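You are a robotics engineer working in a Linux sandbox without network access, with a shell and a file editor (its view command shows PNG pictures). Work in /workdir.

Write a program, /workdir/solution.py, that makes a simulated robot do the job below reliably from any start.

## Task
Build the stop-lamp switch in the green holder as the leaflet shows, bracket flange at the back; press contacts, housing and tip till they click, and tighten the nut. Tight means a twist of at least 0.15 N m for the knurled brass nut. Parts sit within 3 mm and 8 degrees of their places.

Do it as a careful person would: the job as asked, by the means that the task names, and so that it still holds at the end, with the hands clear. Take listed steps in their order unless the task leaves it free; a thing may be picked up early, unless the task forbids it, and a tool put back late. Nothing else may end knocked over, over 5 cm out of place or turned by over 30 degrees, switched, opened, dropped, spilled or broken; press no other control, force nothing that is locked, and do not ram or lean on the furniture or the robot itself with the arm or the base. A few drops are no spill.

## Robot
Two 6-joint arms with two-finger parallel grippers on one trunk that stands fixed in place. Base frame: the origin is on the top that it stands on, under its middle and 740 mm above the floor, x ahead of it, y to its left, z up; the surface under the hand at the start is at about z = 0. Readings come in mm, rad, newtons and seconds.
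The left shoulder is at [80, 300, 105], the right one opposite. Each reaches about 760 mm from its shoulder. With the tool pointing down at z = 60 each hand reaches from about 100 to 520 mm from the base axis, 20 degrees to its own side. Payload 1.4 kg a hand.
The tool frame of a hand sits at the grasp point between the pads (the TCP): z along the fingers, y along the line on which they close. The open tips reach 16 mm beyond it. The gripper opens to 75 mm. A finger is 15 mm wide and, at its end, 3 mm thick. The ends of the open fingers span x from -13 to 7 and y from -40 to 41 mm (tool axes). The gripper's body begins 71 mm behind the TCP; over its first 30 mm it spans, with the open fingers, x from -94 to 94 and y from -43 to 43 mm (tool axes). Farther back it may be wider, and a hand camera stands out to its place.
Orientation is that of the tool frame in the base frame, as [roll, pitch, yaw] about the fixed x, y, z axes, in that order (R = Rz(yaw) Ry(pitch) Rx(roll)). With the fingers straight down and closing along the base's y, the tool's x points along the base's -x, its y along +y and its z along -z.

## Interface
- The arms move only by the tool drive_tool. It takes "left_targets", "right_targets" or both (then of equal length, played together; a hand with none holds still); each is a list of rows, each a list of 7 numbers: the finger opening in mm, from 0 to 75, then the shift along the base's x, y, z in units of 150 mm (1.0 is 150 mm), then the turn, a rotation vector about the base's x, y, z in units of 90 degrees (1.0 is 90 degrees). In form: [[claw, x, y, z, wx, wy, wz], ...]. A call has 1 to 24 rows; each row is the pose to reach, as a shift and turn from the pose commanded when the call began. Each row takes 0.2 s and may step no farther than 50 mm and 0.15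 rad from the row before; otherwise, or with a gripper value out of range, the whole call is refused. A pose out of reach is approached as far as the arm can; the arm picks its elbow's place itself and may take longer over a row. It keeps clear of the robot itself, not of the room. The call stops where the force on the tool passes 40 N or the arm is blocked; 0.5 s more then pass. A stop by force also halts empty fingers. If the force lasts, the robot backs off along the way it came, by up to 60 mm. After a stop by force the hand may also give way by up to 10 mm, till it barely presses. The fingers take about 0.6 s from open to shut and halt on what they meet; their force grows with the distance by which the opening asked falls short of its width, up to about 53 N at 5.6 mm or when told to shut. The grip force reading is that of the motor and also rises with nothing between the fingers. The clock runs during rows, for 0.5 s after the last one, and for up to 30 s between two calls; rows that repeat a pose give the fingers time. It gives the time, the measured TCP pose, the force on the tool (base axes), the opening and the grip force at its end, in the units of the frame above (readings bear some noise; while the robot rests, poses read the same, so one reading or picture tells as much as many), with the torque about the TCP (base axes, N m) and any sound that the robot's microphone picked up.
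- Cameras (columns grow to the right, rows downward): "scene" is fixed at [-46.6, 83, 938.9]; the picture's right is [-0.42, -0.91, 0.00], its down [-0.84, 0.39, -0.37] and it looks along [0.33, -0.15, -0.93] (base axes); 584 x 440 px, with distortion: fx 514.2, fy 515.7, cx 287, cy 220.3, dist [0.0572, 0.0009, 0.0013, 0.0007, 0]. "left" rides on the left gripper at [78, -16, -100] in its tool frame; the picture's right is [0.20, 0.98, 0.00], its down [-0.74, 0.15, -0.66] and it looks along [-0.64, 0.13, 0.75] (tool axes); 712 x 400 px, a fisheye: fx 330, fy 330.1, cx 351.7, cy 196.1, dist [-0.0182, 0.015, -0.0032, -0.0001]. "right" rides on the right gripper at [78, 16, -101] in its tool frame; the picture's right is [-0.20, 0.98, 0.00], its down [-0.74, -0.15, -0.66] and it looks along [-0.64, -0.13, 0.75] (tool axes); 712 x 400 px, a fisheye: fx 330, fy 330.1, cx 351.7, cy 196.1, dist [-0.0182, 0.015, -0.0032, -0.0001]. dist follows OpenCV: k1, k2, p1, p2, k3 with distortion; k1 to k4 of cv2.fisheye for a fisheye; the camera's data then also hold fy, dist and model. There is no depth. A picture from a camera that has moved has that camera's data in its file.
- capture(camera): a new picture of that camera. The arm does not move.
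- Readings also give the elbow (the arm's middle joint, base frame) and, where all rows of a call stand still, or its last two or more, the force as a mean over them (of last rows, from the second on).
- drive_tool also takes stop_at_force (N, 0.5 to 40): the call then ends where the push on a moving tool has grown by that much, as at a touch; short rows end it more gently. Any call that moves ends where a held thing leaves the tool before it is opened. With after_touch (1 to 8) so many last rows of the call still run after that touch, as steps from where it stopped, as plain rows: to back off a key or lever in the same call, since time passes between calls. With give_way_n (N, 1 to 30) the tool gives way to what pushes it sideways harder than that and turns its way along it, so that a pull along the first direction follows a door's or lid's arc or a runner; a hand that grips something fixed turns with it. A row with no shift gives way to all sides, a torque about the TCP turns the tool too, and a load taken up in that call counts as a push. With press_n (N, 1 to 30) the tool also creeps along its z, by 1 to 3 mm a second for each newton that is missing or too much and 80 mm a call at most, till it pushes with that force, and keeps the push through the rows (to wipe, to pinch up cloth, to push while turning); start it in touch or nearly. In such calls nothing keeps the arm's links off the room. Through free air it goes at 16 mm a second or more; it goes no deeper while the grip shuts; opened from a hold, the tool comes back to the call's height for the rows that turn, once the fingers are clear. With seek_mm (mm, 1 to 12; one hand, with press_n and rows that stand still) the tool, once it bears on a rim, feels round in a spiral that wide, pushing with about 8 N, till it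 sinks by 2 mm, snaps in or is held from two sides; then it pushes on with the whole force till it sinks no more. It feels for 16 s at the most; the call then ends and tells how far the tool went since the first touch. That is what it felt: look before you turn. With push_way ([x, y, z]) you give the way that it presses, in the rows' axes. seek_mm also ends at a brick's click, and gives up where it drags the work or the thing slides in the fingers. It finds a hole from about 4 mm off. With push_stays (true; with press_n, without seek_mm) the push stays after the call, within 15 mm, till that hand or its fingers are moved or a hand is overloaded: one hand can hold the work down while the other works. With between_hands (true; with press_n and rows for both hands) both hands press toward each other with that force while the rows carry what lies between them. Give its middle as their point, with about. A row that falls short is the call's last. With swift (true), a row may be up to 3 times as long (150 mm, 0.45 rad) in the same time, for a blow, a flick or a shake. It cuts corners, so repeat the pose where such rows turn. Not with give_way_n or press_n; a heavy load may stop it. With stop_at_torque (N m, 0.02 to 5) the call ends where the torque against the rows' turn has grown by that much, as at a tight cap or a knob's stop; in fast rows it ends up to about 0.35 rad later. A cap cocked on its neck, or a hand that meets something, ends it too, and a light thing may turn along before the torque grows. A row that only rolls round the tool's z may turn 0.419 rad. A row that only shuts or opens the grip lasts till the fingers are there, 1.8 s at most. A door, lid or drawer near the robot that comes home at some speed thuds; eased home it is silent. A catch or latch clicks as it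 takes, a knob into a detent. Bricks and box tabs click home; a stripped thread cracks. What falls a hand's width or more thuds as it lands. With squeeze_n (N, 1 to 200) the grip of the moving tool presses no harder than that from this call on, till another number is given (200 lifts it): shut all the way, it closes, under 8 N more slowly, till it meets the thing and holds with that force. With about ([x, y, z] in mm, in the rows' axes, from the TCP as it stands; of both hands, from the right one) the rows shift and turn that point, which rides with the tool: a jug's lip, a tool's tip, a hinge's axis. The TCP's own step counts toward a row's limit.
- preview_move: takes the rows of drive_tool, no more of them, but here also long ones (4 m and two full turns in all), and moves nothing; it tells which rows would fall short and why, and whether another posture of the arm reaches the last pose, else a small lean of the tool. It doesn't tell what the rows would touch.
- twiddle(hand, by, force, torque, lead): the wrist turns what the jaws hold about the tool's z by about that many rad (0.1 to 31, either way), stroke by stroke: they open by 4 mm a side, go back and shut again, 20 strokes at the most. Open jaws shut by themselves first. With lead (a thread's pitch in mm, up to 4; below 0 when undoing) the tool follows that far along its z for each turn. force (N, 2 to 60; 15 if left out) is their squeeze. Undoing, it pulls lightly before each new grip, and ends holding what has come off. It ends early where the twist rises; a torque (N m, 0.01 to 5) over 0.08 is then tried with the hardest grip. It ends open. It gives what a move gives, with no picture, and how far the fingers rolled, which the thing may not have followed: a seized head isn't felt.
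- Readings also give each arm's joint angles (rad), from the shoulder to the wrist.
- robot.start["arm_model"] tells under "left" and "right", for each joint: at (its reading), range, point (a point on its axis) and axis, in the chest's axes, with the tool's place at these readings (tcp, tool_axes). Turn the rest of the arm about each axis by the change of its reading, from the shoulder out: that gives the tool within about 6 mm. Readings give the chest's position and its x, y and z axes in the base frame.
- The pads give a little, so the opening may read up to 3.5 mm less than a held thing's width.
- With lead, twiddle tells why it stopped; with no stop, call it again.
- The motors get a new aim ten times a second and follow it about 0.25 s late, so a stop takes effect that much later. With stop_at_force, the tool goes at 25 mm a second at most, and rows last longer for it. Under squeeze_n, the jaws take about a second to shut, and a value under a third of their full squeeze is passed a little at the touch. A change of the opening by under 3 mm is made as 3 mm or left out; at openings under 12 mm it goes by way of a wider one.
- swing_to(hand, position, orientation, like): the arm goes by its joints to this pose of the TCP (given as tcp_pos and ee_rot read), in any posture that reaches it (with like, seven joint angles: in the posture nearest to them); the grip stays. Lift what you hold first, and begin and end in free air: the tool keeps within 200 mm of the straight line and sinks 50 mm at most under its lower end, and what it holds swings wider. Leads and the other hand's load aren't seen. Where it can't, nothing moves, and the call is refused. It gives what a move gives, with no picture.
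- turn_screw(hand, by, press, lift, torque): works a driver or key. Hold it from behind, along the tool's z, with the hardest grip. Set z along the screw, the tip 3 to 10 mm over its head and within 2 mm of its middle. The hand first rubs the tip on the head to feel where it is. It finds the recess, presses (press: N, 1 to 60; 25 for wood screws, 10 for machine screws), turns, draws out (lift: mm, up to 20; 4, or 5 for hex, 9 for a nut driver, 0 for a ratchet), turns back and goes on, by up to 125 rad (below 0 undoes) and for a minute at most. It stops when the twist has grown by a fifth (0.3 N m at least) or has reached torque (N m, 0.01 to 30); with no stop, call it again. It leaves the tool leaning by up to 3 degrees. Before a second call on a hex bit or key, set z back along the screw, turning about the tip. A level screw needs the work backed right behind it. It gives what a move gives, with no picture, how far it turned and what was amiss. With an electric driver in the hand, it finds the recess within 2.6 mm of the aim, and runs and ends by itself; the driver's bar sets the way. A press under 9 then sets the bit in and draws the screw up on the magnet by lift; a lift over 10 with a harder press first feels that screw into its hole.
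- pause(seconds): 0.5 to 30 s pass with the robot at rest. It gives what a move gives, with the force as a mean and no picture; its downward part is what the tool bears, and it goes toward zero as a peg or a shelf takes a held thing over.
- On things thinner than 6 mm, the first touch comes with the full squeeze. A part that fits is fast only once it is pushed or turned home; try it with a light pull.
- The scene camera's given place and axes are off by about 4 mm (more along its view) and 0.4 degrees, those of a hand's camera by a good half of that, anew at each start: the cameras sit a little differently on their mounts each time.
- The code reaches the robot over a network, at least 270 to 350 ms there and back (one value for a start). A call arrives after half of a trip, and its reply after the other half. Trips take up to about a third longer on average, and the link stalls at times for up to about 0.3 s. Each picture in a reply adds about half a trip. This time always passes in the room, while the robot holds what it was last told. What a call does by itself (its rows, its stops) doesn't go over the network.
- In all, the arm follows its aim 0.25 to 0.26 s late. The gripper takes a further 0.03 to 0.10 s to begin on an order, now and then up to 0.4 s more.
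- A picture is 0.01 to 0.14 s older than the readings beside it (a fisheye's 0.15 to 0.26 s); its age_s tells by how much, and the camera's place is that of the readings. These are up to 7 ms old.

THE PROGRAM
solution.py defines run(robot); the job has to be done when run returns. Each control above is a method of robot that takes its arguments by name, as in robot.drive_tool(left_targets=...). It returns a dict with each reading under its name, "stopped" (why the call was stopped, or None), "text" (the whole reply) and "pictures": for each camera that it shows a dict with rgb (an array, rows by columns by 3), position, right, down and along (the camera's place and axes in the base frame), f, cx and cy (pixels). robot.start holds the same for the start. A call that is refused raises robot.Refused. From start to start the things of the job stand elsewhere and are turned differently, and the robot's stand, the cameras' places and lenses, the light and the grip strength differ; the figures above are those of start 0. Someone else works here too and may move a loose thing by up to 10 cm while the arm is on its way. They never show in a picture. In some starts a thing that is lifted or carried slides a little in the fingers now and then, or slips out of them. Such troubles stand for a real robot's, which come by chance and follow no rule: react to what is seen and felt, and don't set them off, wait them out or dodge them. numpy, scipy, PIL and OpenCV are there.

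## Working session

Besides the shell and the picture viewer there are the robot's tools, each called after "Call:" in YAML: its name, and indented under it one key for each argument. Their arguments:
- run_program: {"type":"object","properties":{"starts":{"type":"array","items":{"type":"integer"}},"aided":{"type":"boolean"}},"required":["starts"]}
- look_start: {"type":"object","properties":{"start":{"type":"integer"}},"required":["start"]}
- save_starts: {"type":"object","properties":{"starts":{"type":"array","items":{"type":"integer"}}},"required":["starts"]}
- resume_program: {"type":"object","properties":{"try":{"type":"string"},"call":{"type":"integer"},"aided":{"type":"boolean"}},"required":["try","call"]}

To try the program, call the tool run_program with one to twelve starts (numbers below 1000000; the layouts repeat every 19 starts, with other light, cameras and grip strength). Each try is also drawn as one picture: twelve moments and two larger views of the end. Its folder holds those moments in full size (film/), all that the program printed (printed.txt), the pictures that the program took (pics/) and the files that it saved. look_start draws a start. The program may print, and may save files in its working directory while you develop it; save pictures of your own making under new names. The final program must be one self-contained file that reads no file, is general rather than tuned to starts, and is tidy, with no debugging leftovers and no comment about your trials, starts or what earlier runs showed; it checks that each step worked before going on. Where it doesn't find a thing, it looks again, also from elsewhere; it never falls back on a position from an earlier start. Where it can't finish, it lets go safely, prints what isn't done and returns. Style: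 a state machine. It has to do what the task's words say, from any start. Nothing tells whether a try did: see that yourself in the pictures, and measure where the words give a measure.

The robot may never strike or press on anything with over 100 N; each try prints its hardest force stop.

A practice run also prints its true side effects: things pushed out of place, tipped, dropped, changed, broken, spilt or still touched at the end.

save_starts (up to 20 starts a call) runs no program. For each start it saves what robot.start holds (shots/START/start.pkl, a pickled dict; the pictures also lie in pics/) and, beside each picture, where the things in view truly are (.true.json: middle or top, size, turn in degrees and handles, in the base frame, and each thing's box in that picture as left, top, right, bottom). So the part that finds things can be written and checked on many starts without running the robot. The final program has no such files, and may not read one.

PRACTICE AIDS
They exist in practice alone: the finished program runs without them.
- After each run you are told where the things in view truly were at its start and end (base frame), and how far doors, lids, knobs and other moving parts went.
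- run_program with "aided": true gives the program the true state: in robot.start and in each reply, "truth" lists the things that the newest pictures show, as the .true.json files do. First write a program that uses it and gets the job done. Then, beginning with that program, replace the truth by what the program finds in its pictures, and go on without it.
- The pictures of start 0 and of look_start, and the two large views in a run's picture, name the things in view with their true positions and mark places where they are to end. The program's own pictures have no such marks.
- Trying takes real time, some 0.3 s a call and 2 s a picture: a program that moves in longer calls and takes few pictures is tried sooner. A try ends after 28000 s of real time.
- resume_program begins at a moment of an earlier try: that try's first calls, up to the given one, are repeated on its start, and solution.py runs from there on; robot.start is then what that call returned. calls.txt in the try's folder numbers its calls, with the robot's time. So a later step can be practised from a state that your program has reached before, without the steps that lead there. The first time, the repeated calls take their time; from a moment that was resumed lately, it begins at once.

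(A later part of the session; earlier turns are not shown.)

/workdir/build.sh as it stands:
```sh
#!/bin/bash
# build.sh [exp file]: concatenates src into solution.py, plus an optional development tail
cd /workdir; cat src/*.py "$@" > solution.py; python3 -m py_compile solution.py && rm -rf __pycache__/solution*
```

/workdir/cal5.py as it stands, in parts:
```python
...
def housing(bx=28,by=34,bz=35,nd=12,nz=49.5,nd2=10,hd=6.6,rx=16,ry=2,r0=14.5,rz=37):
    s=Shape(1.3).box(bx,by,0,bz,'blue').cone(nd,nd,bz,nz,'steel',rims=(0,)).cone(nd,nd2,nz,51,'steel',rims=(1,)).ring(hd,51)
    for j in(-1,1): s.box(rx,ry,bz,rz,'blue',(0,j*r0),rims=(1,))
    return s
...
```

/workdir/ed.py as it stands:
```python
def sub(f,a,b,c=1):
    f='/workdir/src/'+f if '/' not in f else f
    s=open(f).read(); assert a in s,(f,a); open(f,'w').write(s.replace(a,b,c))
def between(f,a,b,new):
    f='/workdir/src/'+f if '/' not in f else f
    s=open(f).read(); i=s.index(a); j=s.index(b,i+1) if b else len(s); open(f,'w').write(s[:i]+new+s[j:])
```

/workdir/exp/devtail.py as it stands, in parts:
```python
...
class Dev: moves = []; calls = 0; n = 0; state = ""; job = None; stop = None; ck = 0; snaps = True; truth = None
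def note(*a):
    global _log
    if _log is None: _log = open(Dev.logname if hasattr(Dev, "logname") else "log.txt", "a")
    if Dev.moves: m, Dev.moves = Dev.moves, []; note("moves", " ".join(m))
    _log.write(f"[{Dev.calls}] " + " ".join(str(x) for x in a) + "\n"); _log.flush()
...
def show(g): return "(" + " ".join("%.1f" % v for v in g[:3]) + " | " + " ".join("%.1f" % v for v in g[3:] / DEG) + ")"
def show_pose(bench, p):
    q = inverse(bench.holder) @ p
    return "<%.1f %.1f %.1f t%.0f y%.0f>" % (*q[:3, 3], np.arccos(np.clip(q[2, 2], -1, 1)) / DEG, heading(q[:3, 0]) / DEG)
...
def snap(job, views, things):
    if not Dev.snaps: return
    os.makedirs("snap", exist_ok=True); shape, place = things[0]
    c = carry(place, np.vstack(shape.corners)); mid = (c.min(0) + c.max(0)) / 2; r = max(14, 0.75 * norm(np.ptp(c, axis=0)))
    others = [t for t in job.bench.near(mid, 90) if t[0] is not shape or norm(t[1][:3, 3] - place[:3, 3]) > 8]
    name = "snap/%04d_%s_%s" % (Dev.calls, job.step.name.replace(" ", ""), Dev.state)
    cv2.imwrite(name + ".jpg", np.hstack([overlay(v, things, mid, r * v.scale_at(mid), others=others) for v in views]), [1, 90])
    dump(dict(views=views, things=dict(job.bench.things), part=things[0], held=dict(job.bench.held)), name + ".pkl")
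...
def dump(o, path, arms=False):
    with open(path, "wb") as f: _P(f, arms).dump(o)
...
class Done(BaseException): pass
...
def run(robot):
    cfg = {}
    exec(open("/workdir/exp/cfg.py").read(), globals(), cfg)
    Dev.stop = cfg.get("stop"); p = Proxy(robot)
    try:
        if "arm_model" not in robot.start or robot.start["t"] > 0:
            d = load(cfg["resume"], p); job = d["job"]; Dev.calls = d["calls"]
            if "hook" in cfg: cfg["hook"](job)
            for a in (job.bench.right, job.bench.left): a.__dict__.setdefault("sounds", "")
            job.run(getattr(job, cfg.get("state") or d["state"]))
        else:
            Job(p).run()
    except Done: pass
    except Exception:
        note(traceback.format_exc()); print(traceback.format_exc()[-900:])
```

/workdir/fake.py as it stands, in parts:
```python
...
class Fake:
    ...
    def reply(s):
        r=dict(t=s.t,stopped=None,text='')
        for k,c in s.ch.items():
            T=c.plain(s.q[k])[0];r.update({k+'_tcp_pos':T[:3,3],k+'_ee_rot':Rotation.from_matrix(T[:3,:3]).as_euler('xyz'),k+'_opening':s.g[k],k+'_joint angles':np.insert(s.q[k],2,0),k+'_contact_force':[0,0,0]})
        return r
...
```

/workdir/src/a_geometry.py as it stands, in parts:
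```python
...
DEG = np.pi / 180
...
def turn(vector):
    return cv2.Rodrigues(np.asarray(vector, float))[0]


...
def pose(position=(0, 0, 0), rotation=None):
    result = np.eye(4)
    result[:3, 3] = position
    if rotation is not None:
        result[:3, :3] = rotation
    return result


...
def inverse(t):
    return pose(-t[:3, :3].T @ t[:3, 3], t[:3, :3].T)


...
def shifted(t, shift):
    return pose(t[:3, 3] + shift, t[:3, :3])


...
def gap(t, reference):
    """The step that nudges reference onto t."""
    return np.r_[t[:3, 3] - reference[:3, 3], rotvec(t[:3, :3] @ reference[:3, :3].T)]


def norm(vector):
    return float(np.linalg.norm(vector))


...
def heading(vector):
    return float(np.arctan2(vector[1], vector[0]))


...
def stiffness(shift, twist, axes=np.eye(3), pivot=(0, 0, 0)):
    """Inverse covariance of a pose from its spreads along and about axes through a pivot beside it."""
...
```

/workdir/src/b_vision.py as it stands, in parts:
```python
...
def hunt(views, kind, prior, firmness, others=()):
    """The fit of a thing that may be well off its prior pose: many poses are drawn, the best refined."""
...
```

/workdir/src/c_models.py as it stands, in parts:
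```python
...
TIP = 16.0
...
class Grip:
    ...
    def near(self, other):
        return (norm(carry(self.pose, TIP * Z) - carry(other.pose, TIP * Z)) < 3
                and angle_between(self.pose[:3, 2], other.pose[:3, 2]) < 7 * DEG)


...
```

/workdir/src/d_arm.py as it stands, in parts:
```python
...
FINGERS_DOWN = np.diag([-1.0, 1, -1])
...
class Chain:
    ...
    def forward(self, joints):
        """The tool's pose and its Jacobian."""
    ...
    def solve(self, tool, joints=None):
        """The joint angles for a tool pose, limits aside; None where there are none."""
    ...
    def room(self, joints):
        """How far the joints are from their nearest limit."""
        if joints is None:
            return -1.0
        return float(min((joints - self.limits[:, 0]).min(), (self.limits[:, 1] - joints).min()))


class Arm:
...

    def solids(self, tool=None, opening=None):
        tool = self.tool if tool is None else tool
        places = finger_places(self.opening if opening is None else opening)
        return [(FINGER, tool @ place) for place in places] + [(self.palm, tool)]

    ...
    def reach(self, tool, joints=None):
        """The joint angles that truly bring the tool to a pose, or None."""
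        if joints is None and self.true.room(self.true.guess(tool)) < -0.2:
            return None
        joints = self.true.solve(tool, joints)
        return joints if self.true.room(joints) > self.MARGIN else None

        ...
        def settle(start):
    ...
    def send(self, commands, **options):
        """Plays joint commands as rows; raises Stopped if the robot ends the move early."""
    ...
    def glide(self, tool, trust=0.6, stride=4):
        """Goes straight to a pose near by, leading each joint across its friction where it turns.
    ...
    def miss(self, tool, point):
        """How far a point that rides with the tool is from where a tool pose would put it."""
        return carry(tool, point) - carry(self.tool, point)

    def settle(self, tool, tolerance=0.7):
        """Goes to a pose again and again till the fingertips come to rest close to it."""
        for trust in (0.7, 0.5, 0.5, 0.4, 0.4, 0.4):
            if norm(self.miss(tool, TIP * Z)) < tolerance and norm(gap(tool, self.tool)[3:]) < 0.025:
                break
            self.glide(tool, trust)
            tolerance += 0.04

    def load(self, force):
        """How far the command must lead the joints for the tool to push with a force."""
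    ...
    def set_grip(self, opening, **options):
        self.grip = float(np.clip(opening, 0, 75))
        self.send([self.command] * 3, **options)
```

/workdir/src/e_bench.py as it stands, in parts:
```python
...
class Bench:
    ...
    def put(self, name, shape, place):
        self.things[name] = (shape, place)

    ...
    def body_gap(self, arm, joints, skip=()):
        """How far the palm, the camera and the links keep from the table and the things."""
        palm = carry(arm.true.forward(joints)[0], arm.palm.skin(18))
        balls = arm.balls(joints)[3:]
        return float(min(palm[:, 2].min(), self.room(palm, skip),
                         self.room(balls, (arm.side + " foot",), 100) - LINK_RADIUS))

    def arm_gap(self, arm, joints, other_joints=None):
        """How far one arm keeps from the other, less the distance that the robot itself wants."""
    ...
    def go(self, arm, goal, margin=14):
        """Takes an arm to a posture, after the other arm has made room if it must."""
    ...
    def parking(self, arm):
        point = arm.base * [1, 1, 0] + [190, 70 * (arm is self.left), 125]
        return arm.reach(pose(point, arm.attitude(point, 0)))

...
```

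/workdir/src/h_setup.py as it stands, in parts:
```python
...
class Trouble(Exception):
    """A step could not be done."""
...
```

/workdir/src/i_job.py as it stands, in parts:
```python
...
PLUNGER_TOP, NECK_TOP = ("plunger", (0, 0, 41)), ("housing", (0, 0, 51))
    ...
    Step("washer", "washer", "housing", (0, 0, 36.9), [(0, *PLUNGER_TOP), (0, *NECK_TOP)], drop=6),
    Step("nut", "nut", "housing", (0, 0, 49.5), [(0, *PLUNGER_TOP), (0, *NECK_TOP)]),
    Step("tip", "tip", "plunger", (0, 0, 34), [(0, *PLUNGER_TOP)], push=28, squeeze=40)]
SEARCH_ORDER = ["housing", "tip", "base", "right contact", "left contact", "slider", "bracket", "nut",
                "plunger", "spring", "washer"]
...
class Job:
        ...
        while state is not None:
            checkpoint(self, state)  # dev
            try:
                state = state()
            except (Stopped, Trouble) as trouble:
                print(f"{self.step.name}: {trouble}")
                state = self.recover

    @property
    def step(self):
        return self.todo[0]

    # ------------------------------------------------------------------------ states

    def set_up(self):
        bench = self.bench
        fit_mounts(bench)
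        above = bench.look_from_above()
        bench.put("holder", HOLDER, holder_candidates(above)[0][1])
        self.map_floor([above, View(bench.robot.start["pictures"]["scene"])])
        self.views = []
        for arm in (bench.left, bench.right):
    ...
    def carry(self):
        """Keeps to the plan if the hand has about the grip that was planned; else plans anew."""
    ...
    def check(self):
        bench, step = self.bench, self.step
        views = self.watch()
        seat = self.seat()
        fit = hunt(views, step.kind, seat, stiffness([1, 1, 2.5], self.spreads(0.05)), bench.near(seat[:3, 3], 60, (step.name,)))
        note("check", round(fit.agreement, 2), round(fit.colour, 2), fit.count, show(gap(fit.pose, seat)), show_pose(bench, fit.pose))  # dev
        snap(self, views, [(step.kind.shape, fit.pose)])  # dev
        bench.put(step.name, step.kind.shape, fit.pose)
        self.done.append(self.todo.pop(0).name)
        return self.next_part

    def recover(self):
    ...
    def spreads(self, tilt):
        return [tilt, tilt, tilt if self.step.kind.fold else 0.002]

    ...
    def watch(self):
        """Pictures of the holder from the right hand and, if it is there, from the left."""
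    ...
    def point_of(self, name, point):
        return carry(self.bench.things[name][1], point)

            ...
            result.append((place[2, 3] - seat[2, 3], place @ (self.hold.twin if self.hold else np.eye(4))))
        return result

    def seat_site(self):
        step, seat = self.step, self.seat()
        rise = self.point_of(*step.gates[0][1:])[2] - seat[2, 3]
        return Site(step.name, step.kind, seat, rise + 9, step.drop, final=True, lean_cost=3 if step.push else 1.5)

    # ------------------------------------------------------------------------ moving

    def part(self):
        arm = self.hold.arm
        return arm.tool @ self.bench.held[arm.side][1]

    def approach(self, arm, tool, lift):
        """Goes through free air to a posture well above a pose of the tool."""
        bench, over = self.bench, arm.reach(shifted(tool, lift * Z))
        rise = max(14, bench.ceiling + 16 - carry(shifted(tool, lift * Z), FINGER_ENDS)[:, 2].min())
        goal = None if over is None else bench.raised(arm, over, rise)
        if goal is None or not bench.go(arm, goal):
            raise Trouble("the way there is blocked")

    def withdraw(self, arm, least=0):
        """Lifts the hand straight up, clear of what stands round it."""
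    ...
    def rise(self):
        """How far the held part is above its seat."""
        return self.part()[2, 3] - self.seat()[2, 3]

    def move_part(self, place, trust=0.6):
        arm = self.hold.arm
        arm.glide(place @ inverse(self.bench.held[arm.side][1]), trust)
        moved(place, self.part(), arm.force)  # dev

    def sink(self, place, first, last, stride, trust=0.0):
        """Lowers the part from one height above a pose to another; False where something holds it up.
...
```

View /workdir/v/a.png

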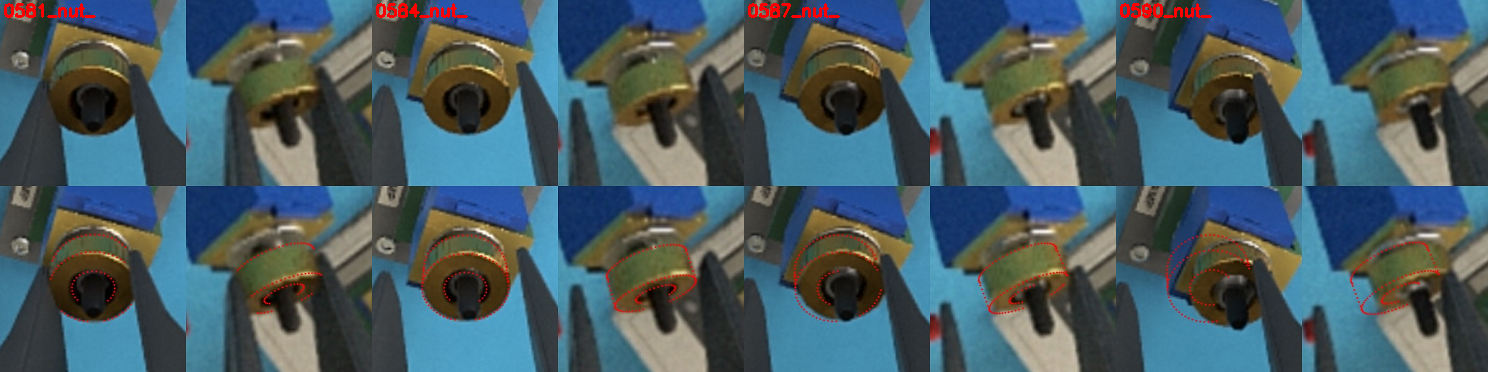

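```bash
cd /workdir; cat > exp/cfg.py <<'E'
resume = "/workdir/runs/015_start0/ck/0575_nut_release.pkl"
def hook(job):
    b = job.bench; arm = b.right; kind = job.step.kind
    seat = job.seat() @ job.hold.twin
    for h in range(-3, -12, -1):
        job.move_part(shifted(seat, h * Z), 0.0)
        note(h, arm.force, show(gap(job.part(), seat)))
        if job.part()[2, 3] - seat[2, 3] - h > 2: break
    H = b.things["housing"][1]
    def tq(): return np.array(arm.reply["right_wrist_torque"])
    def measure(z):
        views = job.watch()
        p = shifted(job.seat(), (z - 49.5) * Z)
        fit = hunt(views, kind, p, stiffness([0.4, 0.4, 1.5], job.spreads(0.02)), b.near(p[:3, 3], 60, ("nut",)))
        z = fit.pose[2, 3] - H[2, 3]
        note("nut", round(fit.agreement, 2), fit.count, "z %.2f" % z, show(gap(fit.pose, p)), "tool", show_pose(b, arm.tool), arm.opening)
        snap(job, views, [(kind.shape, fit.pose)])
        return z
    z = measure(job.part()[2, 3] - H[2, 3])
    arm.set_grip(33); del b.held["right"]
    z = measure(z)
    def tool(yaw, z): return pose(job.point_of("housing", (0, 0, z + 2.5 + TIP)), turn(Z * yaw) @ FINGERS_DOWN)
    for yaw in np.arange(-180, 181, 20) * DEG:
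        q = arm.reach(tool(yaw, z))
        if q is not None: note("yaw", round(yaw / DEG), q, round(arm.true.room(q), 2), round(b.arm_gap(arm, q)), round(b.body_gap(arm, q)))
    b.go(b.left, b.parking(b.left), 8); job.watching = False
    y0 = heading(job.seat()[:3, 3] - arm.base) + 1.05
    for k in range(17):
        arm.grip = 33
        arm.glide(tool(y0, z), 0.7); arm.glide(tool(y0, z), 0.7)
        note("back", show(gap(arm.tool, tool(y0, z))), tq())
        arm.set_grip(0, squeeze_n=10)
        o = arm.opening, arm.reply["right_gripper_force"]
        arm.glide(tool(y0 - 2.094, z - 0.4), 0)
        note("fwd", o, show(gap(arm.tool, tool(y0 - 2.094, z - 0.4))), tq(), arm.force, ((arm.command - arm.read) * 1e3).round(1))
        t = tq()[2]
        arm.set_grip(33)
        z = measure(z - 0.3)
        Dev.state = "stroke"; dump(dict(job=job, state="release", calls=Dev.calls, z=z), "ck/%04d_stroke.pkl" % Dev.calls, True)
        if z < 39.2 and k > 12: break
    raise Done()
E
sed -i 's/^    cfg = {}$/    cfg = {}; os.makedirs("ck", exist_ok=True)/' exp/devtail.py
./build.sh exp/devtail.py
```

```text
(no output)
```

Call:
resume_program:
  try: "015_start0"
  call: 575

```text
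start 0: the program ran to its end; ended at 1199 s after 110 calls; force stops 0; side effects: none; picture: runs/017_start0/film.png
truly, at the start (base frame, mm): white terminal base middle [326.0, 42.0, 14.0], turned -48.0 degrees; steel spring middle [312.0, -24.0, 7.0], turned 172.0 degrees; yellow slider middle [349.0, -142.0, 8.0], turned -131.0 degrees; black plunger middle [297.0, -14.0, 20.0], turned -107.0 degrees; pedal bracket middle [216.0, -108.0, 2.0], turned 18.0 degrees; steel washer middle [265.0, -223.0, 6.0], turned -98.0 degrees; blue switch housing middle [300.0, -320.0, 26.0], turned 179.0 degrees; knurled brass nut middle [157.0, -307.0, 5.0], turned -72.0 degrees; red rubber tip middle [428.0, -273.0, 6.0], turned 157.0 degrees; fifth switch plunger middle [405.0, 286.0, 31.0], slid to 0.0 (shut 0.0, open 8.0); white door switch middle [402.0, 287.0, 8.0], turned -20.0 degrees; sixth switch plunger middle [406.0, 225.0, 31.0], slid to 0.0 (shut 0.0, open 8.0); third switch plunger middle [325.0, 286.0, 31.0], slid to 0.0 (shut 0.0, open 8.0); white door switch middle [402.0, 224.0, 8.0], turned 7.0 degrees; white door switch middle [322.0, 287.0, 8.0], turned -20.0 degrees; fourth switch plunger middle [326.0, 224.0, 31.0], slid to 0.0 (shut 0.0, open 8.0)
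truly, at the end (base frame, mm): white terminal base middle [318.0, -80.0, 25.0], turned 89.0 degrees; black plunger middle [319.0, -79.0, 69.0], turned 137.0 degrees; pedal bracket middle [320.0, -80.0, 51.0], turned -93.0 degrees; steel washer middle [319.0, -80.0, 63.0], turned 137.0 degrees; blue switch housing middle [318.0, -80.0, 51.0], turned -91.0 degrees; knurled brass nut middle [318.0, -80.0, 69.0], turned -99.0 degrees; red rubber tip middle [428.0, -273.0, 6.0], turned 157.0 degrees; first switch plunger middle [246.0, 289.0, 31.0], slid to 0.0 (shut 0.0, open 8.0); white door switch middle [242.0, 289.0, 8.0], turned 13.0 degrees; third switch plunger middle [325.0, 286.0, 31.0], slid to 0.0 (shut 0.0, open 8.0); white door switch middle [322.0, 287.0, 8.0], turned -20.0 degrees; second switch plunger middle [246.0, 224.0, 31.0], slid to 0.0 (shut 0.0, open 8.0); white door switch middle [242.0, 224.0, 8.0], turned 1.0 degrees; fourth switch plunger middle [326.0, 224.0, 31.0], slid to 0.0 (shut 0.0, open 8.0); white door switch middle [322.0, 224.0, 8.0], turned -4.0 degrees; fifth switch plunger middle [405.0, 286.0, 31.0], slid to 0.0 (shut 0.0, open 8.0)
truly, parts that move: fifth switch plunger slides from 0 (shut) to 8 (open) mm: 0 at the start, 0 to 0 on the way, 0 at the end; sixth switch plunger slides from 0 (shut) to 8 (open) mm: 0 at the start, 0 to 0 on the way, 0 at the end; third switch plunger slides from 0 (shut) to 8 (open) mm: 0 at the start, 0 to 0 on the way, 0 at the end; fourth switch plunger slides from 0 (shut) to 8 (open) mm: 0 at the start, 0 to 0 on the way, 0 at the end; first switch plunger slides from 0 (shut) to 8 (open) mm: 0 at the start, 0 to 0 on the way, 0 at the end; second switch plunger slides from 0 (shut) to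 8 (open) mm: 0 at the start, 0 to 0 on the way, 0 at the end
```

```bash
cd /workdir && ./lg 017 | grep -v moves | cut -c1-200
```

```text
[576] -3 [-0.3 -1.6  2.1] (-0.0 0.5 -2.0 | 0.1 0.2 -0.2)
[577] -4 [1.2 0.7 1.2] (-0.3 0.2 -4.1 | 0.0 0.2 -0.2)
[578] -5 [0.6 0.7 1. ] (-0.6 0.7 -4.2 | 0.0 0.2 -0.1)
[579] -6 [ 0.2 -0.9  1.2] (-0.2 0.7 -5.1 | 0.0 0.2 -0.1)
[580] -7 [3.  0.4 5.5] (-0.5 0.4 -5.8 | -0.1 0.2 -0.1)
[581] -8 [ 0.8 -0.8  6.6] (-0.5 -0.2 -6.1 | -0.1 0.3 -0.2)
[582] -9 [ 2.6 -0.1 10.4] (-1.0 0.4 -6.3 | 0.0 0.2 -0.1)
[584] nut 0.67 167 z 43.83 (-0.5 0.2 0.6 | -0.5 -0.3 -0.0) tool <-1.5 0.2 87.6 t179 y120> 22.6
[587] nut 0.69 249 z 43.95 (0.0 0.2 0.1 | 0.8 0.5 -0.0) tool <-1.5 0.3 85.1 t179 y120> 32.5
[587] yaw -60 [0.58 0.22 1.73 1.17 1.56 1.67] 0.37 23 55
[587] yaw -40 [0.58 0.28 1.65 1.18 1.56 1.32] 0.35 6 55
[587] yaw -20 [0.6  0.33 1.58 1.2  1.56 0.99] 0.33 -7 55
[587] yaw 0 [0.63 0.37 1.53 1.22 1.56 0.67] 0.32 -14 55
[587] yaw 20 [0.67 0.4  1.49 1.23 1.56 0.36] 0.31 -14 55
[587] yaw 40 [0.71 0.41 1.47 1.23 1.56 0.05] 0.3 4 55
[587] yaw 60 [ 0.75  0.4   1.48  1.23  1.56 -0.26] 0.31 20 55
[587] yaw 80 [ 0.79  0.38  1.52  1.22  1.56 -0.57] 0.32 20 55
[587] yaw 100 [ 0.82  0.33  1.58  1.2   1.56 -0.89] 0.33 10 55
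[587] yaw 120 [ 0.84  0.28  1.65  1.18  1.56 -1.21] 0.35 -11 55
[587] yaw 140 [ 0.85  0.22  1.72  1.17  1.56 -1.56] 0.37 -19 55
[587] yaw 160 [ 0.84  0.17  1.79  1.16  1.56 -1.92] 0.14 -15 55
[592] back (-0.1 -0.5 0.8 | -0.2 0.0 0.1) [ 0.04  0.05 -0.04]
[594] fwd (23.2, 12.0) (0.1 0.1 0.5 | 0.1 -0.2 0.2) [-0.02  0.    0.04] [-1.8 -2.  -1.6] [ -0.1   9.5 -19.3   9.5  -9.8  13.1]
[596] nut 0.73 127 z 43.88 (0.2 -0.3 0.2 | 0.8 0.9 0.0) tool <-1.4 1.0 87.7 t180 y160> 33.1
[598] back (0.5 -1.1 -0.5 | -0.1 0.0 0.1) [0.04 0.01 0.  ]
[601] fwd (22.3, 12.2) (1.0 -0.5 0.0 | -0.1 -0.3 0.0) [-0.05  0.01  0.07] [4.2 1.4 1.7] [ -0.3   7.8 -15.4   5.  -12.   12.4]
[603] nut 0.69 124 z 42.92 (0.1 -0.0 -0.7 | 0.7 0.7 0.0) tool <0.2 0.8 87.7 t180 y160> 33.3
[605] back (-0.2 0.4 2.0 | -0.0 -0.2 0.2) [0.06 0.01 0.01]
[607] fwd (23.2, 9.7) (0.8 -0.1 0.2 | 0.2 0.1 0.5) [-0.02 -0.02  0.04] [4.  2.2 1.3] [  2.    6.5 -14.6   3.3  -3.3  20.9]
[609] nut 0.7 123 z 42.69 (0.1 0.1 0.1 | 0.5 1.3 -0.0) tool <0.1 0.7 86.4 t180 y160> 33.1
[612] back (0.4 -0.7 0.6 | -0.3 0.1 0.1) [0.05 0.02 0.03]
[614] fwd (23.2, 11.7) (0.1 0.2 -0.0 | 0.1 0.2 0.8) [ 0.01 -0.01  0.07] [3.5 0.3 3.5] [ -0.1   4.1 -10.5   0.8  -5.3  18.2]
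[616] nut 0.78 109 z 42.10 (0.1 -0.0 -0.3 | 0.7 1.4 -0.0) tool <-0.9 0.1 84.9 t180 y160> 33.3
[619] back (0.2 0.3 0.1 | -0.0 0.1 0.4) [-0.02  0.02  0.03]
[621] fwd (22.9, 7.5) (0.9 0.3 0.4 | 0.0 -0.0 0.7) [0.01 0.02 0.08] [ 3.8  2.  -0.2] [ -0.1   4.8 -14.7   6.8  -7.5  18.5]
[623] nut 0.8 108 z 42.13 (0.1 -0.3 0.3 | 0.9 1.2 -0.0) tool <-0.4 1.0 86.6 t180 y160> 32.8
[626] back (1.4 1.6 0.1 | 0.1 -0.0 0.2) [0.04 0.   0.  ]
[628] fwd (22.9, 13.1) (0.1 -0.8 0.1 | 0.0 -0.4 0.9) [ 0.02 -0.02  0.08] [-0.7 -0.5 -1.8] [ -1.2   9.6 -21.6  14.1 -10.7  17.6]
[630] nut 0.77 97 z 41.58 (0.2 0.2 -0.2 | -0.3 0.4 -0.0) tool <-1.1 -0.1 85.5 t180 y160> 33.3
[633] back (0.7 0.6 0.8 | 0.1 -0.1 0.3) [-0.07 -0.02  0.02]
[635] fwd (23.2, 9.1) (1.0 -0.6 -0.5 | -0.1 -0.0 0.9) [ 0.02 -0.02  0.07] [2.8 1.  1.5] [ -0.2   3.8 -14.1   8.3  -6.2  16.4]
[637] nut 0.81 98 z 40.83 (0.2 -0.1 -0.4 | 0.9 1.3 -0.0) tool <0.5 0.3 84.6 t180 y160> 33.1
[640] back (-1.4 0.7 0.5 | 0.1 -0.1 0.4) [-0.05 -0.01  0.03]
[642] fwd (23.5, 10.8) (0.8 0.5 -0.6 | 0.1 -0.6 0.9) [0.01 0.01 0.04] [3.9 1.3 0.6] [ -3.3   7.9 -17.9  16.1  -7.7  14.6]
[644] nut 0.86 97 z 40.80 (-0.3 0.1 0.3 | -0.3 -0.4 -0.0) tool <0.6 0.7 83.8 t179 y160> 33.3
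[647] back (0.3 0.1 -0.4 | 0.0 -0.0 0.0) [-0.04 -0.03  0.05]
[649] fwd (22.9, 7.7) (1.4 -0.9 -0.8 | 0.3 -0.6 0.8) [-0.01 -0.03  0.09] [3.5 2.  0.8] [  4.    6.8 -18.3  17.7  -5.   20.3]
[651] nut 0.79 93 z 40.18 (-0.0 0.1 -0.3 | -0.2 -0.3 -0.0) tool <0.5 0.1 83.5 t179 y160> 32.8
[654] back (1.0 0.9 0.1 | 0.1 -0.1 0.5) [-0.06  0.    0.04]
[656] fwd (22.9, 12.5) (1.4 -0.8 -0.2 | 0.0 -0.6 0.6) [ 0.03 -0.05  0.05] [ 2.5  0.8 -0.5] [ -1.2   5.  -17.1  12.4  -8.9  13.6]
[658] nut 0.81 74 z 39.88 (-0.0 0.1 0.0 | -0.2 -0.2 -0.0) tool <0.7 -0.1 84.2 t180 y161> 33.6
[660] back (-0.6 1.0 0.4 | -0.1 -0.1 0.2) [ 0.01 -0.04  0.02]
[662] fwd (23.2, 9.1) (1.1 0.1 -0.3 | 0.1 -0.1 1.0) [ 0.   -0.02  0.07] [3.2 1.4 0.4] [ -0.5  -0.5 -11.2   5.5  -5.4  18.8]
[664] nut 0.79 66 z 39.38 (0.1 -0.1 -0.2 | 0.8 1.1 -0.0) tool <-0.0 0.2 83.8 t180 y160> 33.1
[667] back (-0.4 0.4 -0.3 | -0.4 -0.0 0.1) [0.01 0.01 0.03]
[669] fwd (23.2, 11.0) (1.5 -0.5 -0.4 | 0.1 -0.3 0.7) [ 0.04 -0.02  0.04] [ 3.9  2.8 -0.2] [ -1.5   2.8 -11.3   4.3 -11.3  16.4]
[671] nut 0.9 66 z 39.25 (-0.2 -0.0 0.2 | -0.2 -0.4 -0.0) tool <0.3 0.4 82.2 t180 y160> 33.3
[674] back (0.2 0.2 1.1 | 0.2 -0.2 0.2) [0.02 0.02 0.03]
[676] fwd (22.9, 7.9) (-0.2 0.2 -0.5 | -0.1 0.1 1.1) [0.01 0.01 0.08] [2.6 3.2 1.8] [ -2.7   1.6 -11.3   0.5  -5.5  20. ]
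[678] nut 0.82 64 z 38.87 (-0.2 -0.1 -0.1 | -0.1 -0.5 0.0) tool <-1.2 0.8 82.2 t180 y160> 33.3
[681] back (0.8 0.3 1.2 | 0.0 -0.1 0.3) [-0.02 -0.05  0.04]
[683] fwd (22.9, 9.3) (-0.1 -0.2 -1.6 | -0.2 -0.2 1.7) [0.02 0.02 0.17] [3.2 1.9 1.8] [ -4.6   3.4 -12.5   3.4  -7.9  28.6]
[685] nut 0.88 67 z 39.07 (0.0 0.2 0.5 | -0.2 -0.5 0.0) tool <-1.0 0.8 80.9 t180 y160> 33.1
```

```bash
cd /workdir; cat > exp/cfg.py <<'E'
resume = "/workdir/runs/017_start0/ck/0685_stroke.pkl"
def hook(job):
    b = job.bench; arm = b.right; kind = job.step.kind
    H = b.things["housing"][1]
    def tq(): return np.array(arm.reply["right_wrist_torque"])
    def tool(yaw, z): return pose(job.point_of("housing", (0, 0, z + 2.5 + TIP)), turn(Z * yaw) @ FINGERS_DOWN)
    y0 = heading(job.seat()[:3, 3] - arm.base) + 0.6
    z = 38.9
    arm.glide(tool(y0 + 0.1, z), 0.7); arm.settle(tool(y0, z))
    note("back", show(gap(arm.tool, tool(y0, z))), tq())
    arm.set_grip(0, squeeze_n=50)
    note("shut", arm.opening, tq(), arm.force)
    T0 = arm.tool
    J = arm.true.forward(arm.joints)[1]
    dq = np.linalg.solve(J, np.r_[0, 0, 0, 0, 0, -1.0])
    for k in range(1, 45):
        step = (0.4 if k < 12 else 0.8 if k < 25 else 2) * DEG
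        c = arm.command + dq * step
        arm.send([c, c, c])
        note(k, show(gap(arm.tool, T0)), tq(), arm.force, ((arm.command - arm.read) * 1e3).round(1)[5], arm.sounds, arm.reply.get("right_mean torque"))
        if "crack" in arm.sounds: break
    note(arm.reply["text"])
    arm.set_grip(33)
    raise Done()
E
./build.sh exp/devtail.py
```

```text
(no output)
```

Call:
resume_program:
  try: "017_start0"
  call: 685

```text
start 0: the program ran to its end; ended at 1276 s after 50 calls; force stops 0; side effects: none; picture: runs/018_start0/film.png
truly, at the start (base frame, mm): white terminal base middle [326.0, 42.0, 14.0], turned -48.0 degrees; steel spring middle [312.0, -24.0, 7.0], turned 172.0 degrees; yellow slider middle [349.0, -142.0, 8.0], turned -131.0 degrees; black plunger middle [297.0, -14.0, 20.0], turned -107.0 degrees; pedal bracket middle [216.0, -108.0, 2.0], turned 18.0 degrees; steel washer middle [265.0, -223.0, 6.0], turned -98.0 degrees; blue switch housing middle [300.0, -320.0, 26.0], turned 179.0 degrees; knurled brass nut middle [157.0, -307.0, 5.0], turned -72.0 degrees; red rubber tip middle [428.0, -273.0, 6.0], turned 157.0 degrees; fifth switch plunger middle [405.0, 286.0, 31.0], slid to 0.0 (shut 0.0, open 8.0); white door switch middle [402.0, 287.0, 8.0], turned -20.0 degrees; sixth switch plunger middle [406.0, 225.0, 31.0], slid to 0.0 (shut 0.0, open 8.0); third switch plunger middle [325.0, 286.0, 31.0], slid to 0.0 (shut 0.0, open 8.0); white door switch middle [402.0, 224.0, 8.0], turned 7.0 degrees; white door switch middle [322.0, 287.0, 8.0], turned -20.0 degrees; fourth switch plunger middle [326.0, 224.0, 31.0], slid to 0.0 (shut 0.0, open 8.0)
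truly, at the end (base frame, mm): white terminal base middle [318.0, -80.0, 25.0], turned 90.0 degrees; black plunger middle [318.0, -80.0, 69.0], turned 137.0 degrees; pedal bracket middle [320.0, -80.0, 51.0], turned -97.0 degrees; steel washer middle [318.0, -80.0, 63.0], turned 126.0 degrees; blue switch housing middle [318.0, -80.0, 51.0], turned -90.0 degrees; knurled brass nut middle [318.0, -80.0, 69.0], turned -130.0 degrees; red rubber tip middle [428.0, -273.0, 6.0], turned 157.0 degrees; first switch plunger middle [246.0, 289.0, 31.0], slid to 0.0 (shut 0.0, open 8.0); white door switch middle [242.0, 289.0, 8.0], turned 13.0 degrees; third switch plunger middle [325.0, 286.0, 31.0], slid to 0.0 (shut 0.0, open 8.0); white door switch middle [322.0, 287.0, 8.0], turned -20.0 degrees; second switch plunger middle [246.0, 224.0, 31.0], slid to 0.0 (shut 0.0, open 8.0); white door switch middle [242.0, 224.0, 8.0], turned 1.0 degrees; fourth switch plunger middle [326.0, 224.0, 31.0], slid to 0.0 (shut 0.0, open 8.0); white door switch middle [322.0, 224.0, 8.0], turned -4.0 degrees; fifth switch plunger middle [405.0, 286.0, 31.0], slid to 0.0 (shut 0.0, open 8.0)
truly, parts that move: fifth switch plunger slides from 0 (shut) to 8 (open) mm: 0 at the start, 0 to 0 on the way, 0 at the end; sixth switch plunger slides from 0 (shut) to 8 (open) mm: 0 at the start, 0 to 0 on the way, 0 at the end; third switch plunger slides from 0 (shut) to 8 (open) mm: 0 at the start, 0 to 0 on the way, 0 at the end; fourth switch plunger slides from 0 (shut) to 8 (open) mm: 0 at the start, 0 to 0 on the way, 0 at the end; first switch plunger slides from 0 (shut) to 8 (open) mm: 0 at the start, 0 to 0 on the way, 0 at the end; second switch plunger slides from 0 (shut) to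 8 (open) mm: 0 at the start, 0 to 0 on the way, 0 at the end
```

```bash
cd /workdir && ./lg 018 | grep -v moves | grep -v left_ | cut -c1-200
```

```text
[689] back (0.1 0.0 -0.3 | 0.1 -0.1 -0.1) [-0.03  0.03  0.04]
[690] shut 22.6 [-0.03 -0.01  0.02] [ 0.5  0.5 -0.3]
[691] 1 (0.0 0.0 0.0 | 0.0 0.0 0.0) [-0.04 -0.04  0.05] [ 0.8 -0.5 -0.1] 10.8  None
[692] 2 (0.2 -0.5 0.2 | -0.1 -0.1 -0.5) [-0.03  0.    0.03] [ 1.1 -0.6  0.3] 10.1  None
[693] 3 (-0.1 -0.3 0.1 | -0.1 -0.1 -0.9) [-0.04  0.04  0.07] [ 0.3 -1.6 -0.6] 8.6  None
[694] 4 (0.5 -1.0 0.2 | 0.1 0.0 -1.4) [-0.04  0.    0.04] [-1.4 -1.5  0.2] 11.3  None
[695] 5 (0.2 -0.6 0.4 | 0.0 -0.1 -1.7) [0.01 0.03 0.07] [ 0.4 -0.7 -0.4] 11.4  None
[696] 6 (-0.2 -0.4 0.5 | 0.0 -0.1 -1.9) [-0.03  0.02  0.08] [-0.1 -0.2 -0.2] 12.2  None
[697] 7 (0.3 -0.9 0.4 | 0.0 -0.1 -2.2) [-0.04 -0.01  0.08] [ 0.6 -0.5  0.5] 16.1  None
[698] 8 (-0.2 -0.5 0.5 | 0.1 -0.1 -2.6) [0.01 0.04 0.11] [ 0.5 -0.3 -0.5] 14.9  None
[699] 9 (-0.2 -0.5 0.5 | 0.1 -0.1 -2.6) [-0.01  0.    0.11] [-0.3 -1.4 -0.5] 20.2  None
[700] 10 (0.1 -0.7 0.8 | 0.0 -0.2 -3.0) [-0.02 -0.01  0.15] [-1.1 -1.7 -0.7] 20.4  None
[701] 11 (0.5 -1.1 1.2 | 0.1 -0.1 -3.6) [0.   0.06 0.13] [ 1.8 -1.4  0.5] 20.6  None
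[702] 12 (0.2 -0.9 1.2 | 0.1 -0.2 -4.1) [-0.02  0.    0.18] [ 0.6 -0.7  0.3] 23.5  None
[703] 13 (0.7 -1.3 1.0 | 0.2 -0.1 -4.8) [-0.06  0.02  0.17] [-1.5 -3.  -0.1] 28.8  None
[704] 14 (0.6 -1.3 0.8 | 0.1 -0.2 -5.5) [-0.04  0.01  0.23] [-0.3 -0.8  0.2] 28.4  None
[705] 15 (0.7 -1.0 1.2 | 0.2 -0.0 -6.3) [-0.03  0.    0.28] [-2.9 -4.3  0.6] 28.7  None
[706] 16 (0.7 -1.0 1.3 | 0.1 -0.2 -6.9) [-0.04  0.02  0.23] [0.4 0.7 0.1] 31.2  None
[707] 17 (0.5 -0.8 1.4 | 0.1 -0.0 -7.5) [-0.04 -0.02  0.26] [0.5 0.4 0.2] 34.1  None
[708] 18 (0.4 -0.8 1.4 | 0.1 -0.1 -8.2) [-0.06  0.01  0.27] [ 0.9  0.1 -0.3] 35.1  None
[709] 19 (0.9 -0.7 1.2 | 0.2 -0.1 -9.0) [-0.03  0.    0.3 ] [-3.1 -3.4 -1. ] 36.8  None
[710] 20 (0.7 -0.7 1.2 | 0.2 -0.2 -9.8) [-0.01  0.    0.31] [-2.6 -3.7  1.4] 36.1  None
[711] 21 (1.3 -0.7 1.6 | -0.1 0.1 -10.7) [-0.03  0.06  0.3 ] [ 0.9  1.3 -0.2] 35.6  None
[712] 22 (0.9 -0.3 1.6 | -0.2 0.1 -11.3) [-0.04  0.    0.29] [-2.6 -4.  -2.7] 36.6  None
[713] 23 (0.9 -0.3 1.5 | -0.2 -0.1 -12.2) [0.  0.  0.3] [-3.4 -3.5 -2.5] 33.8  None
[714] 24 (1.2 -0.1 1.8 | -0.2 0.1 -12.9) [-0.04  0.01  0.28] [-2.4 -4.1 -3.1] 37.2  None
[715] 25 (1.3 -0.0 1.8 | -0.3 -0.1 -14.4) [-0.01  0.    0.4 ] [-3.4 -3.4 -2.5] 43.8  None
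[716] 26 (1.5 -0.1 1.9 | -0.1 0.2 -16.3) [-0.03  0.01  0.39] [-3.3 -4.  -2.1] 49.0  None
[717] 27 (1.6 -0.1 1.8 | -0.2 0.1 -18.1) [-0.02 -0.02  0.42] [-1.3 -1.8 -0.6] 51.5  None
[718] 28 (1.6 0.6 1.6 | -0.1 -0.0 -20.3) [ 0.   -0.01  0.42] [-3.1 -3.5 -2.1] 47.2  None
[719] 29 (1.5 0.9 1.7 | -0.1 0.0 -22.4) [-0.01  0.02  0.37] [ 0.6 -0.8 -0.3] 45.7  None
[720] 30 (2.0 1.1 1.5 | -0.0 -0.2 -24.9) [0.01 0.   0.28] [ 0.  -0.1 -0.1] 38.1  None
[721] 31 (2.4 1.2 1.5 | -0.1 -0.1 -26.8) [-0.07  0.04  0.32] [-0.3 -0.6 -1.5] 41.4  None
[722] 32 (2.9 1.9 1.9 | -0.1 -0.1 -28.7) [ 0.   -0.02  0.29] [-3.6 -3.6 -2.8] 42.0  None
[723] 33 (3.2 1.9 1.5 | -0.2 -0.1 -30.6) [ 0.   -0.06  0.4 ] [-4.  -3.1 -1.1] 44.1  None
[724] 34 (3.1 2.6 1.3 | -0.4 -0.3 -32.0) [-0.02 -0.04  0.49] [-3.  -4.3 -0.9] 49.2  None
[725] 35 (3.4 2.3 1.2 | -0.3 -0.1 -33.7) [-0.01 -0.06  0.54] [-3.5 -3.9 -2.7] 58.3  None
[726] 36 (3.9 2.3 1.1 | -0.7 0.0 -35.4) [-0.03  0.01  0.57] [1.8 0.3 3.3] 63.3  None
[727] 37 (3.9 2.7 0.9 | -0.9 -0.1 -37.1) [-0.01 -0.03  0.58] [-3.8 -4.5 -3.3] 66.4  None
[728] 38 (4.0 2.7 1.1 | -1.0 0.0 -39.1) [-0.06 -0.11  0.61] [2.3 1.  2.2] 66.7  None
[729] 39 (4.6 2.8 1.4 | -1.0 0.0 -41.1) [-0.02  0.07  0.54] [-5.1 -4.2 -3.7] 68.3  None
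[730] 40 (4.5 2.8 1.6 | -1.3 0.1 -43.1) [-0.04 -0.07  0.56] [-5.6 -5.2 -4.3] 68.0  None
[731] 41 (4.6 3.1 1.8 | -1.5 0.1 -44.4) [-0.03 -0.02  0.65] [-5.5 -4.7 -2.7] 78.8  None
[732] 42 (5.3 3.1 2.0 | -1.4 0.3 -46.4) [-0.04 -0.07  0.75] [-4.1 -2.8 -1. ] 80.6  None
[733] 43 (5.9 3.7 2.6 | -2.0 0.4 -48.8) [-0.06 -0.05  0.61] [-4.2 -4.5 -3.2] 74.7  None
[734] 44 (5.7 3.7 2.4 | -2.1 0.4 -50.0) [-0.11  0.01  0.72] [2.4 0.9 2.7] 86.3  None
[734] t: 1274.6
right_tcp_pos: [321.7, -71.7, 85.3]
right_ee_rot: [3.135, -0.012, -2.76]
right_contact_force: [2.4, 0.9, 2.7]
right_mean force: [2.31, 0.79, 2.95]
right_wrist_torque: [-0.11, 0.01, 0.72]
right_opening: 22.0
right_gripper_force: 53.0
right_joint angles: [0.675, 0.469, 0.0, 1.403, 1.279, 1.56, 0.293]
right_elbow: [169.1, -213.1, 341.0]
right joints allow a turn about the tool's z of: [1.745, -2.443]
chest position: [-0.1, -0.1, 104.9]
chest axes: [[1.0, 0.0, 0.0], [0.0, 1.0, 0.0], [0.0, 0.0, 1.0]]
```

```bash
cd /workdir && cp -r src bak/src_03; cat > p.py <<'E'
from ed import *
sub('d_arm.py','''    def solids(self, tool=None''','''    @property
    def twist(self):
        """The torque about the vertical that the tool meets."""
        return float(self.reply[self.side + "_wrist_torque"][2])

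    def solids(self, tool=None''')
sub('d_arm.py','''            if norm(self.miss(tool, TIP * Z)) < tolerance and norm(gap(tool, self.tool)[3:]) < 0.025:
                break
            self.glide(tool, trust)
            tolerance += 0.04
''','''            if norm(self.miss(tool, TIP * Z)) < tolerance and norm(gap(tool, self.tool)[3:]) < 0.025:
                break
            self.glide(tool, trust)
            tolerance += 0.04
        return norm(self.miss(tool, TIP * Z))
''')
sub('d_arm.py','''till the fingertips come to rest close to it."""''','''till the fingertips rest close to it; gives their miss."""''')
sub('i_job.py','"housing", (0, 0, 49.5), [(0, *PLUNGER_TOP), (0, *NECK_TOP)]),','"housing", (0, 0, 43.9), [(0, *PLUNGER_TOP), (0, *NECK_TOP)]),')
sub('i_job.py','''        self.done.append(self.todo.pop(0).name)
        return self.next_part
''','''        return self.reach_nut if step.name == "nut" else self.tick_off

    def reach_nut(self):
        bench, arm = self.bench, self.bench.right
        bench.go(bench.left, bench.parking(bench.left), 8)
        self.watching, arm.grip = False, NUT_OPENING
        self.approach(arm, self.nut_tool(0), 14)
        self.nut_height()
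        arm.settle(shifted(self.nut_tool(0), 11 * Z), 1.3)
        self.twists, self.heights = [], []
        return self.run_down

    def run_down(self):
        """One stroke with a grip so light that the fingers slip when the nut is down."""
        arm = self.bench.right
        self.grip_nut(10)
        arm.glide(shifted(self.nut_tool(STROKE), -0.6 * Z), 0.0)
        self.twists.append(arm.twist)
        arm.set_grip(NUT_OPENING)
        self.heights.append(self.nut_height())
        note("stroke", round(self.heights[-1], 2), self.twists[-1])  # dev
        down = sum(height < NUT_DOWN + 0.6 for height in self.heights)
        if down > 2 or (down and self.twists[-1] > np.median(self.twists) + 0.08):
            return self.tighten
        if len(self.heights) > 24:
            raise Trouble("it doesn't run down the thread")
        return self.run_down

    def tighten(self):
        """Turns on in small steps with a firm grip, till the twist is well over that of the free nut."""
        arm, free, angle = self.bench.right, np.median(self.twists), 0.0
        self.grip_nut(45)
        while angle < STROKE:
            angle += (2.5 if arm.twist < free + 0.06 else 1) * DEG
            arm.glide(self.nut_tool(angle), 0.0)
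            twists = [arm.twist]
            while len(twists) < 4 and np.mean(twists) > free + NUT_TWIST:
                arm.send([arm.command])
                twists.append(arm.twist)
            note("tighten", round(angle / DEG, 1), free, twists, show(gap(arm.tool, self.nut_tool(angle))))  # dev
            if np.mean(twists) > free + NUT_TWIST:
                arm.set_grip(NUT_OPENING)
                self.withdraw(arm, 15)
                note("nut at", self.nut_height())  # dev
                return self.tick_off
        arm.set_grip(NUT_OPENING)
        return self.run_down

    def tick_off(self):
        self.done.append(self.todo.pop(0).name)
        return self.next_part
''')
sub('i_job.py','''    # ------------------------------------------------------------------------ moving
''','''    # ------------------------------------------------------------------------ the nut

    def nut_tool(self, angle):
        """The tool's pose on the nut, an angle into a stroke."""
        place, arm = self.bench.things["nut"][1], self.bench.right
        yaw = heading(place[:3, 3] - arm.base) + STROKE / 2 - angle
        return pose(place[:3, 3] + (TIP + 2.5) * Z, turn(Z * yaw) @ FINGERS_DOWN)

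    def grip_nut(self, squeeze):
        arm = self.bench.right
        arm.glide(self.nut_tool(-0.04), 0.7)
        arm.settle(self.nut_tool(0), 1.3)
        arm.set_grip(0, squeeze_n=squeeze)

    def nut_height(self):
        """Measures how high the nut stands on the housing."""
        bench, kind = self.bench, self.step.kind
        views, old = self.watch(), bench.things["nut"][1]
        fit = hunt(views, kind, old, stiffness([0.3, 0.3, 1.2], self.spreads(0.02)), bench.near(old[:3, 3], 60, ("nut",)))
        height = carry(inverse(bench.things["housing"][1]), fit.pose[:3, 3])[2]
        snap(self, views, [(kind.shape, fit.pose)])  # dev
        bench.put("nut", kind.shape, pose(self.point_of("housing", height * Z), old[:3, :3]))
        return height

    # ------------------------------------------------------------------------ moving
''')
sub('i_job.py','''SEARCH_ORDER =''','''NUT_DOWN, NUT_TWIST, NUT_OPENING, STROKE = 38.9, 0.19, 33.0, 120 * DEG
SEARCH_ORDER =''')
E
python3 p.py; cat > exp/cfg.py <<'E'
resume = "/workdir/runs/015_start0/ck/0575_nut_release.pkl"
state = "release"
def hook(job):
    job.sink(job.seat() @ job.hold.twin, job.rise() - 2, -2.5, 1.8)
E
./build.sh exp/devtail.py
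```

```text
(no output)
```

Call:
resume_program:
  try: "015_start0"
  call: 575

```text
start 0: the program ran to its end; ended at 1297 s after 177 calls; force stops 0; side effects: none; picture: runs/019_start0/film.png
truly, at the start (base frame, mm): white terminal base middle [326.0, 42.0, 14.0], turned -48.0 degrees; steel spring middle [312.0, -24.0, 7.0], turned 172.0 degrees; yellow slider middle [349.0, -142.0, 8.0], turned -131.0 degrees; black plunger middle [297.0, -14.0, 20.0], turned -107.0 degrees; pedal bracket middle [216.0, -108.0, 2.0], turned 18.0 degrees; steel washer middle [265.0, -223.0, 6.0], turned -98.0 degrees; blue switch housing middle [300.0, -320.0, 26.0], turned 179.0 degrees; knurled brass nut middle [157.0, -307.0, 5.0], turned -72.0 degrees; red rubber tip middle [428.0, -273.0, 6.0], turned 157.0 degrees; fifth switch plunger middle [405.0, 286.0, 31.0], slid to 0.0 (shut 0.0, open 8.0); white door switch middle [402.0, 287.0, 8.0], turned -20.0 degrees; sixth switch plunger middle [406.0, 225.0, 31.0], slid to 0.0 (shut 0.0, open 8.0); third switch plunger middle [325.0, 286.0, 31.0], slid to 0.0 (shut 0.0, open 8.0); white door switch middle [402.0, 224.0, 8.0], turned 7.0 degrees; white door switch middle [322.0, 287.0, 8.0], turned -20.0 degrees; fourth switch plunger middle [326.0, 224.0, 31.0], slid to 0.0 (shut 0.0, open 8.0)
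truly, at the end (base frame, mm): white terminal base middle [318.0, -80.0, 25.0], turned 90.0 degrees; black plunger middle [318.0, -80.0, 69.0], turned 133.0 degrees; pedal bracket middle [319.0, -80.0, 51.0], turned -92.0 degrees; steel washer middle [318.0, -80.0, 63.0], turned 134.0 degrees; blue switch housing middle [318.0, -80.0, 51.0], turned -90.0 degrees; knurled brass nut middle [318.0, -80.0, 69.0], turned -100.0 degrees; red rubber tip middle [318.0, -80.0, 88.0], turned 128.0 degrees; second switch plunger middle [246.0, 224.0, 31.0], slid to 0.0 (shut 0.0, open 8.0); fourth switch plunger middle [326.0, 224.0, 31.0], slid to 0.0 (shut 0.0, open 8.0); white door switch middle [242.0, 224.0, 8.0], turned 1.0 degrees; white door switch middle [322.0, 224.0, 8.0], turned -4.0 degrees; sixth switch plunger middle [406.0, 225.0, 31.0], slid to 0.0 (shut 0.0, open 8.0); white door switch middle [402.0, 224.0, 8.0], turned 7.0 degrees; leaflet middle [569.0, -57.0, 133.0], turned -91.0 degrees; third switch plunger middle [325.0, 286.0, 31.0], slid to 0.0 (shut 0.0, open 8.0); white door switch middle [242.0, 289.0, 8.0], turned 13.0 degrees
truly, parts that move: fifth switch plunger slides from 0 (shut) to 8 (open) mm: 0 at the start, 0 to 0 on the way, 0 at the end; sixth switch plunger slides from 0 (shut) to 8 (open) mm: 0 at the start, 0 to 0 on the way, 0 at the end; third switch plunger slides from 0 (shut) to 8 (open) mm: 0 at the start, 0 to 0 on the way, 0 at the end; fourth switch plunger slides from 0 (shut) to 8 (open) mm: 0 at the start, 0 to 0 on the way, 0 at the end; second switch plunger slides from 0 (shut) to 8 (open) mm: 0 at the start, 0 to 0 on the way, 0 at the end
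```

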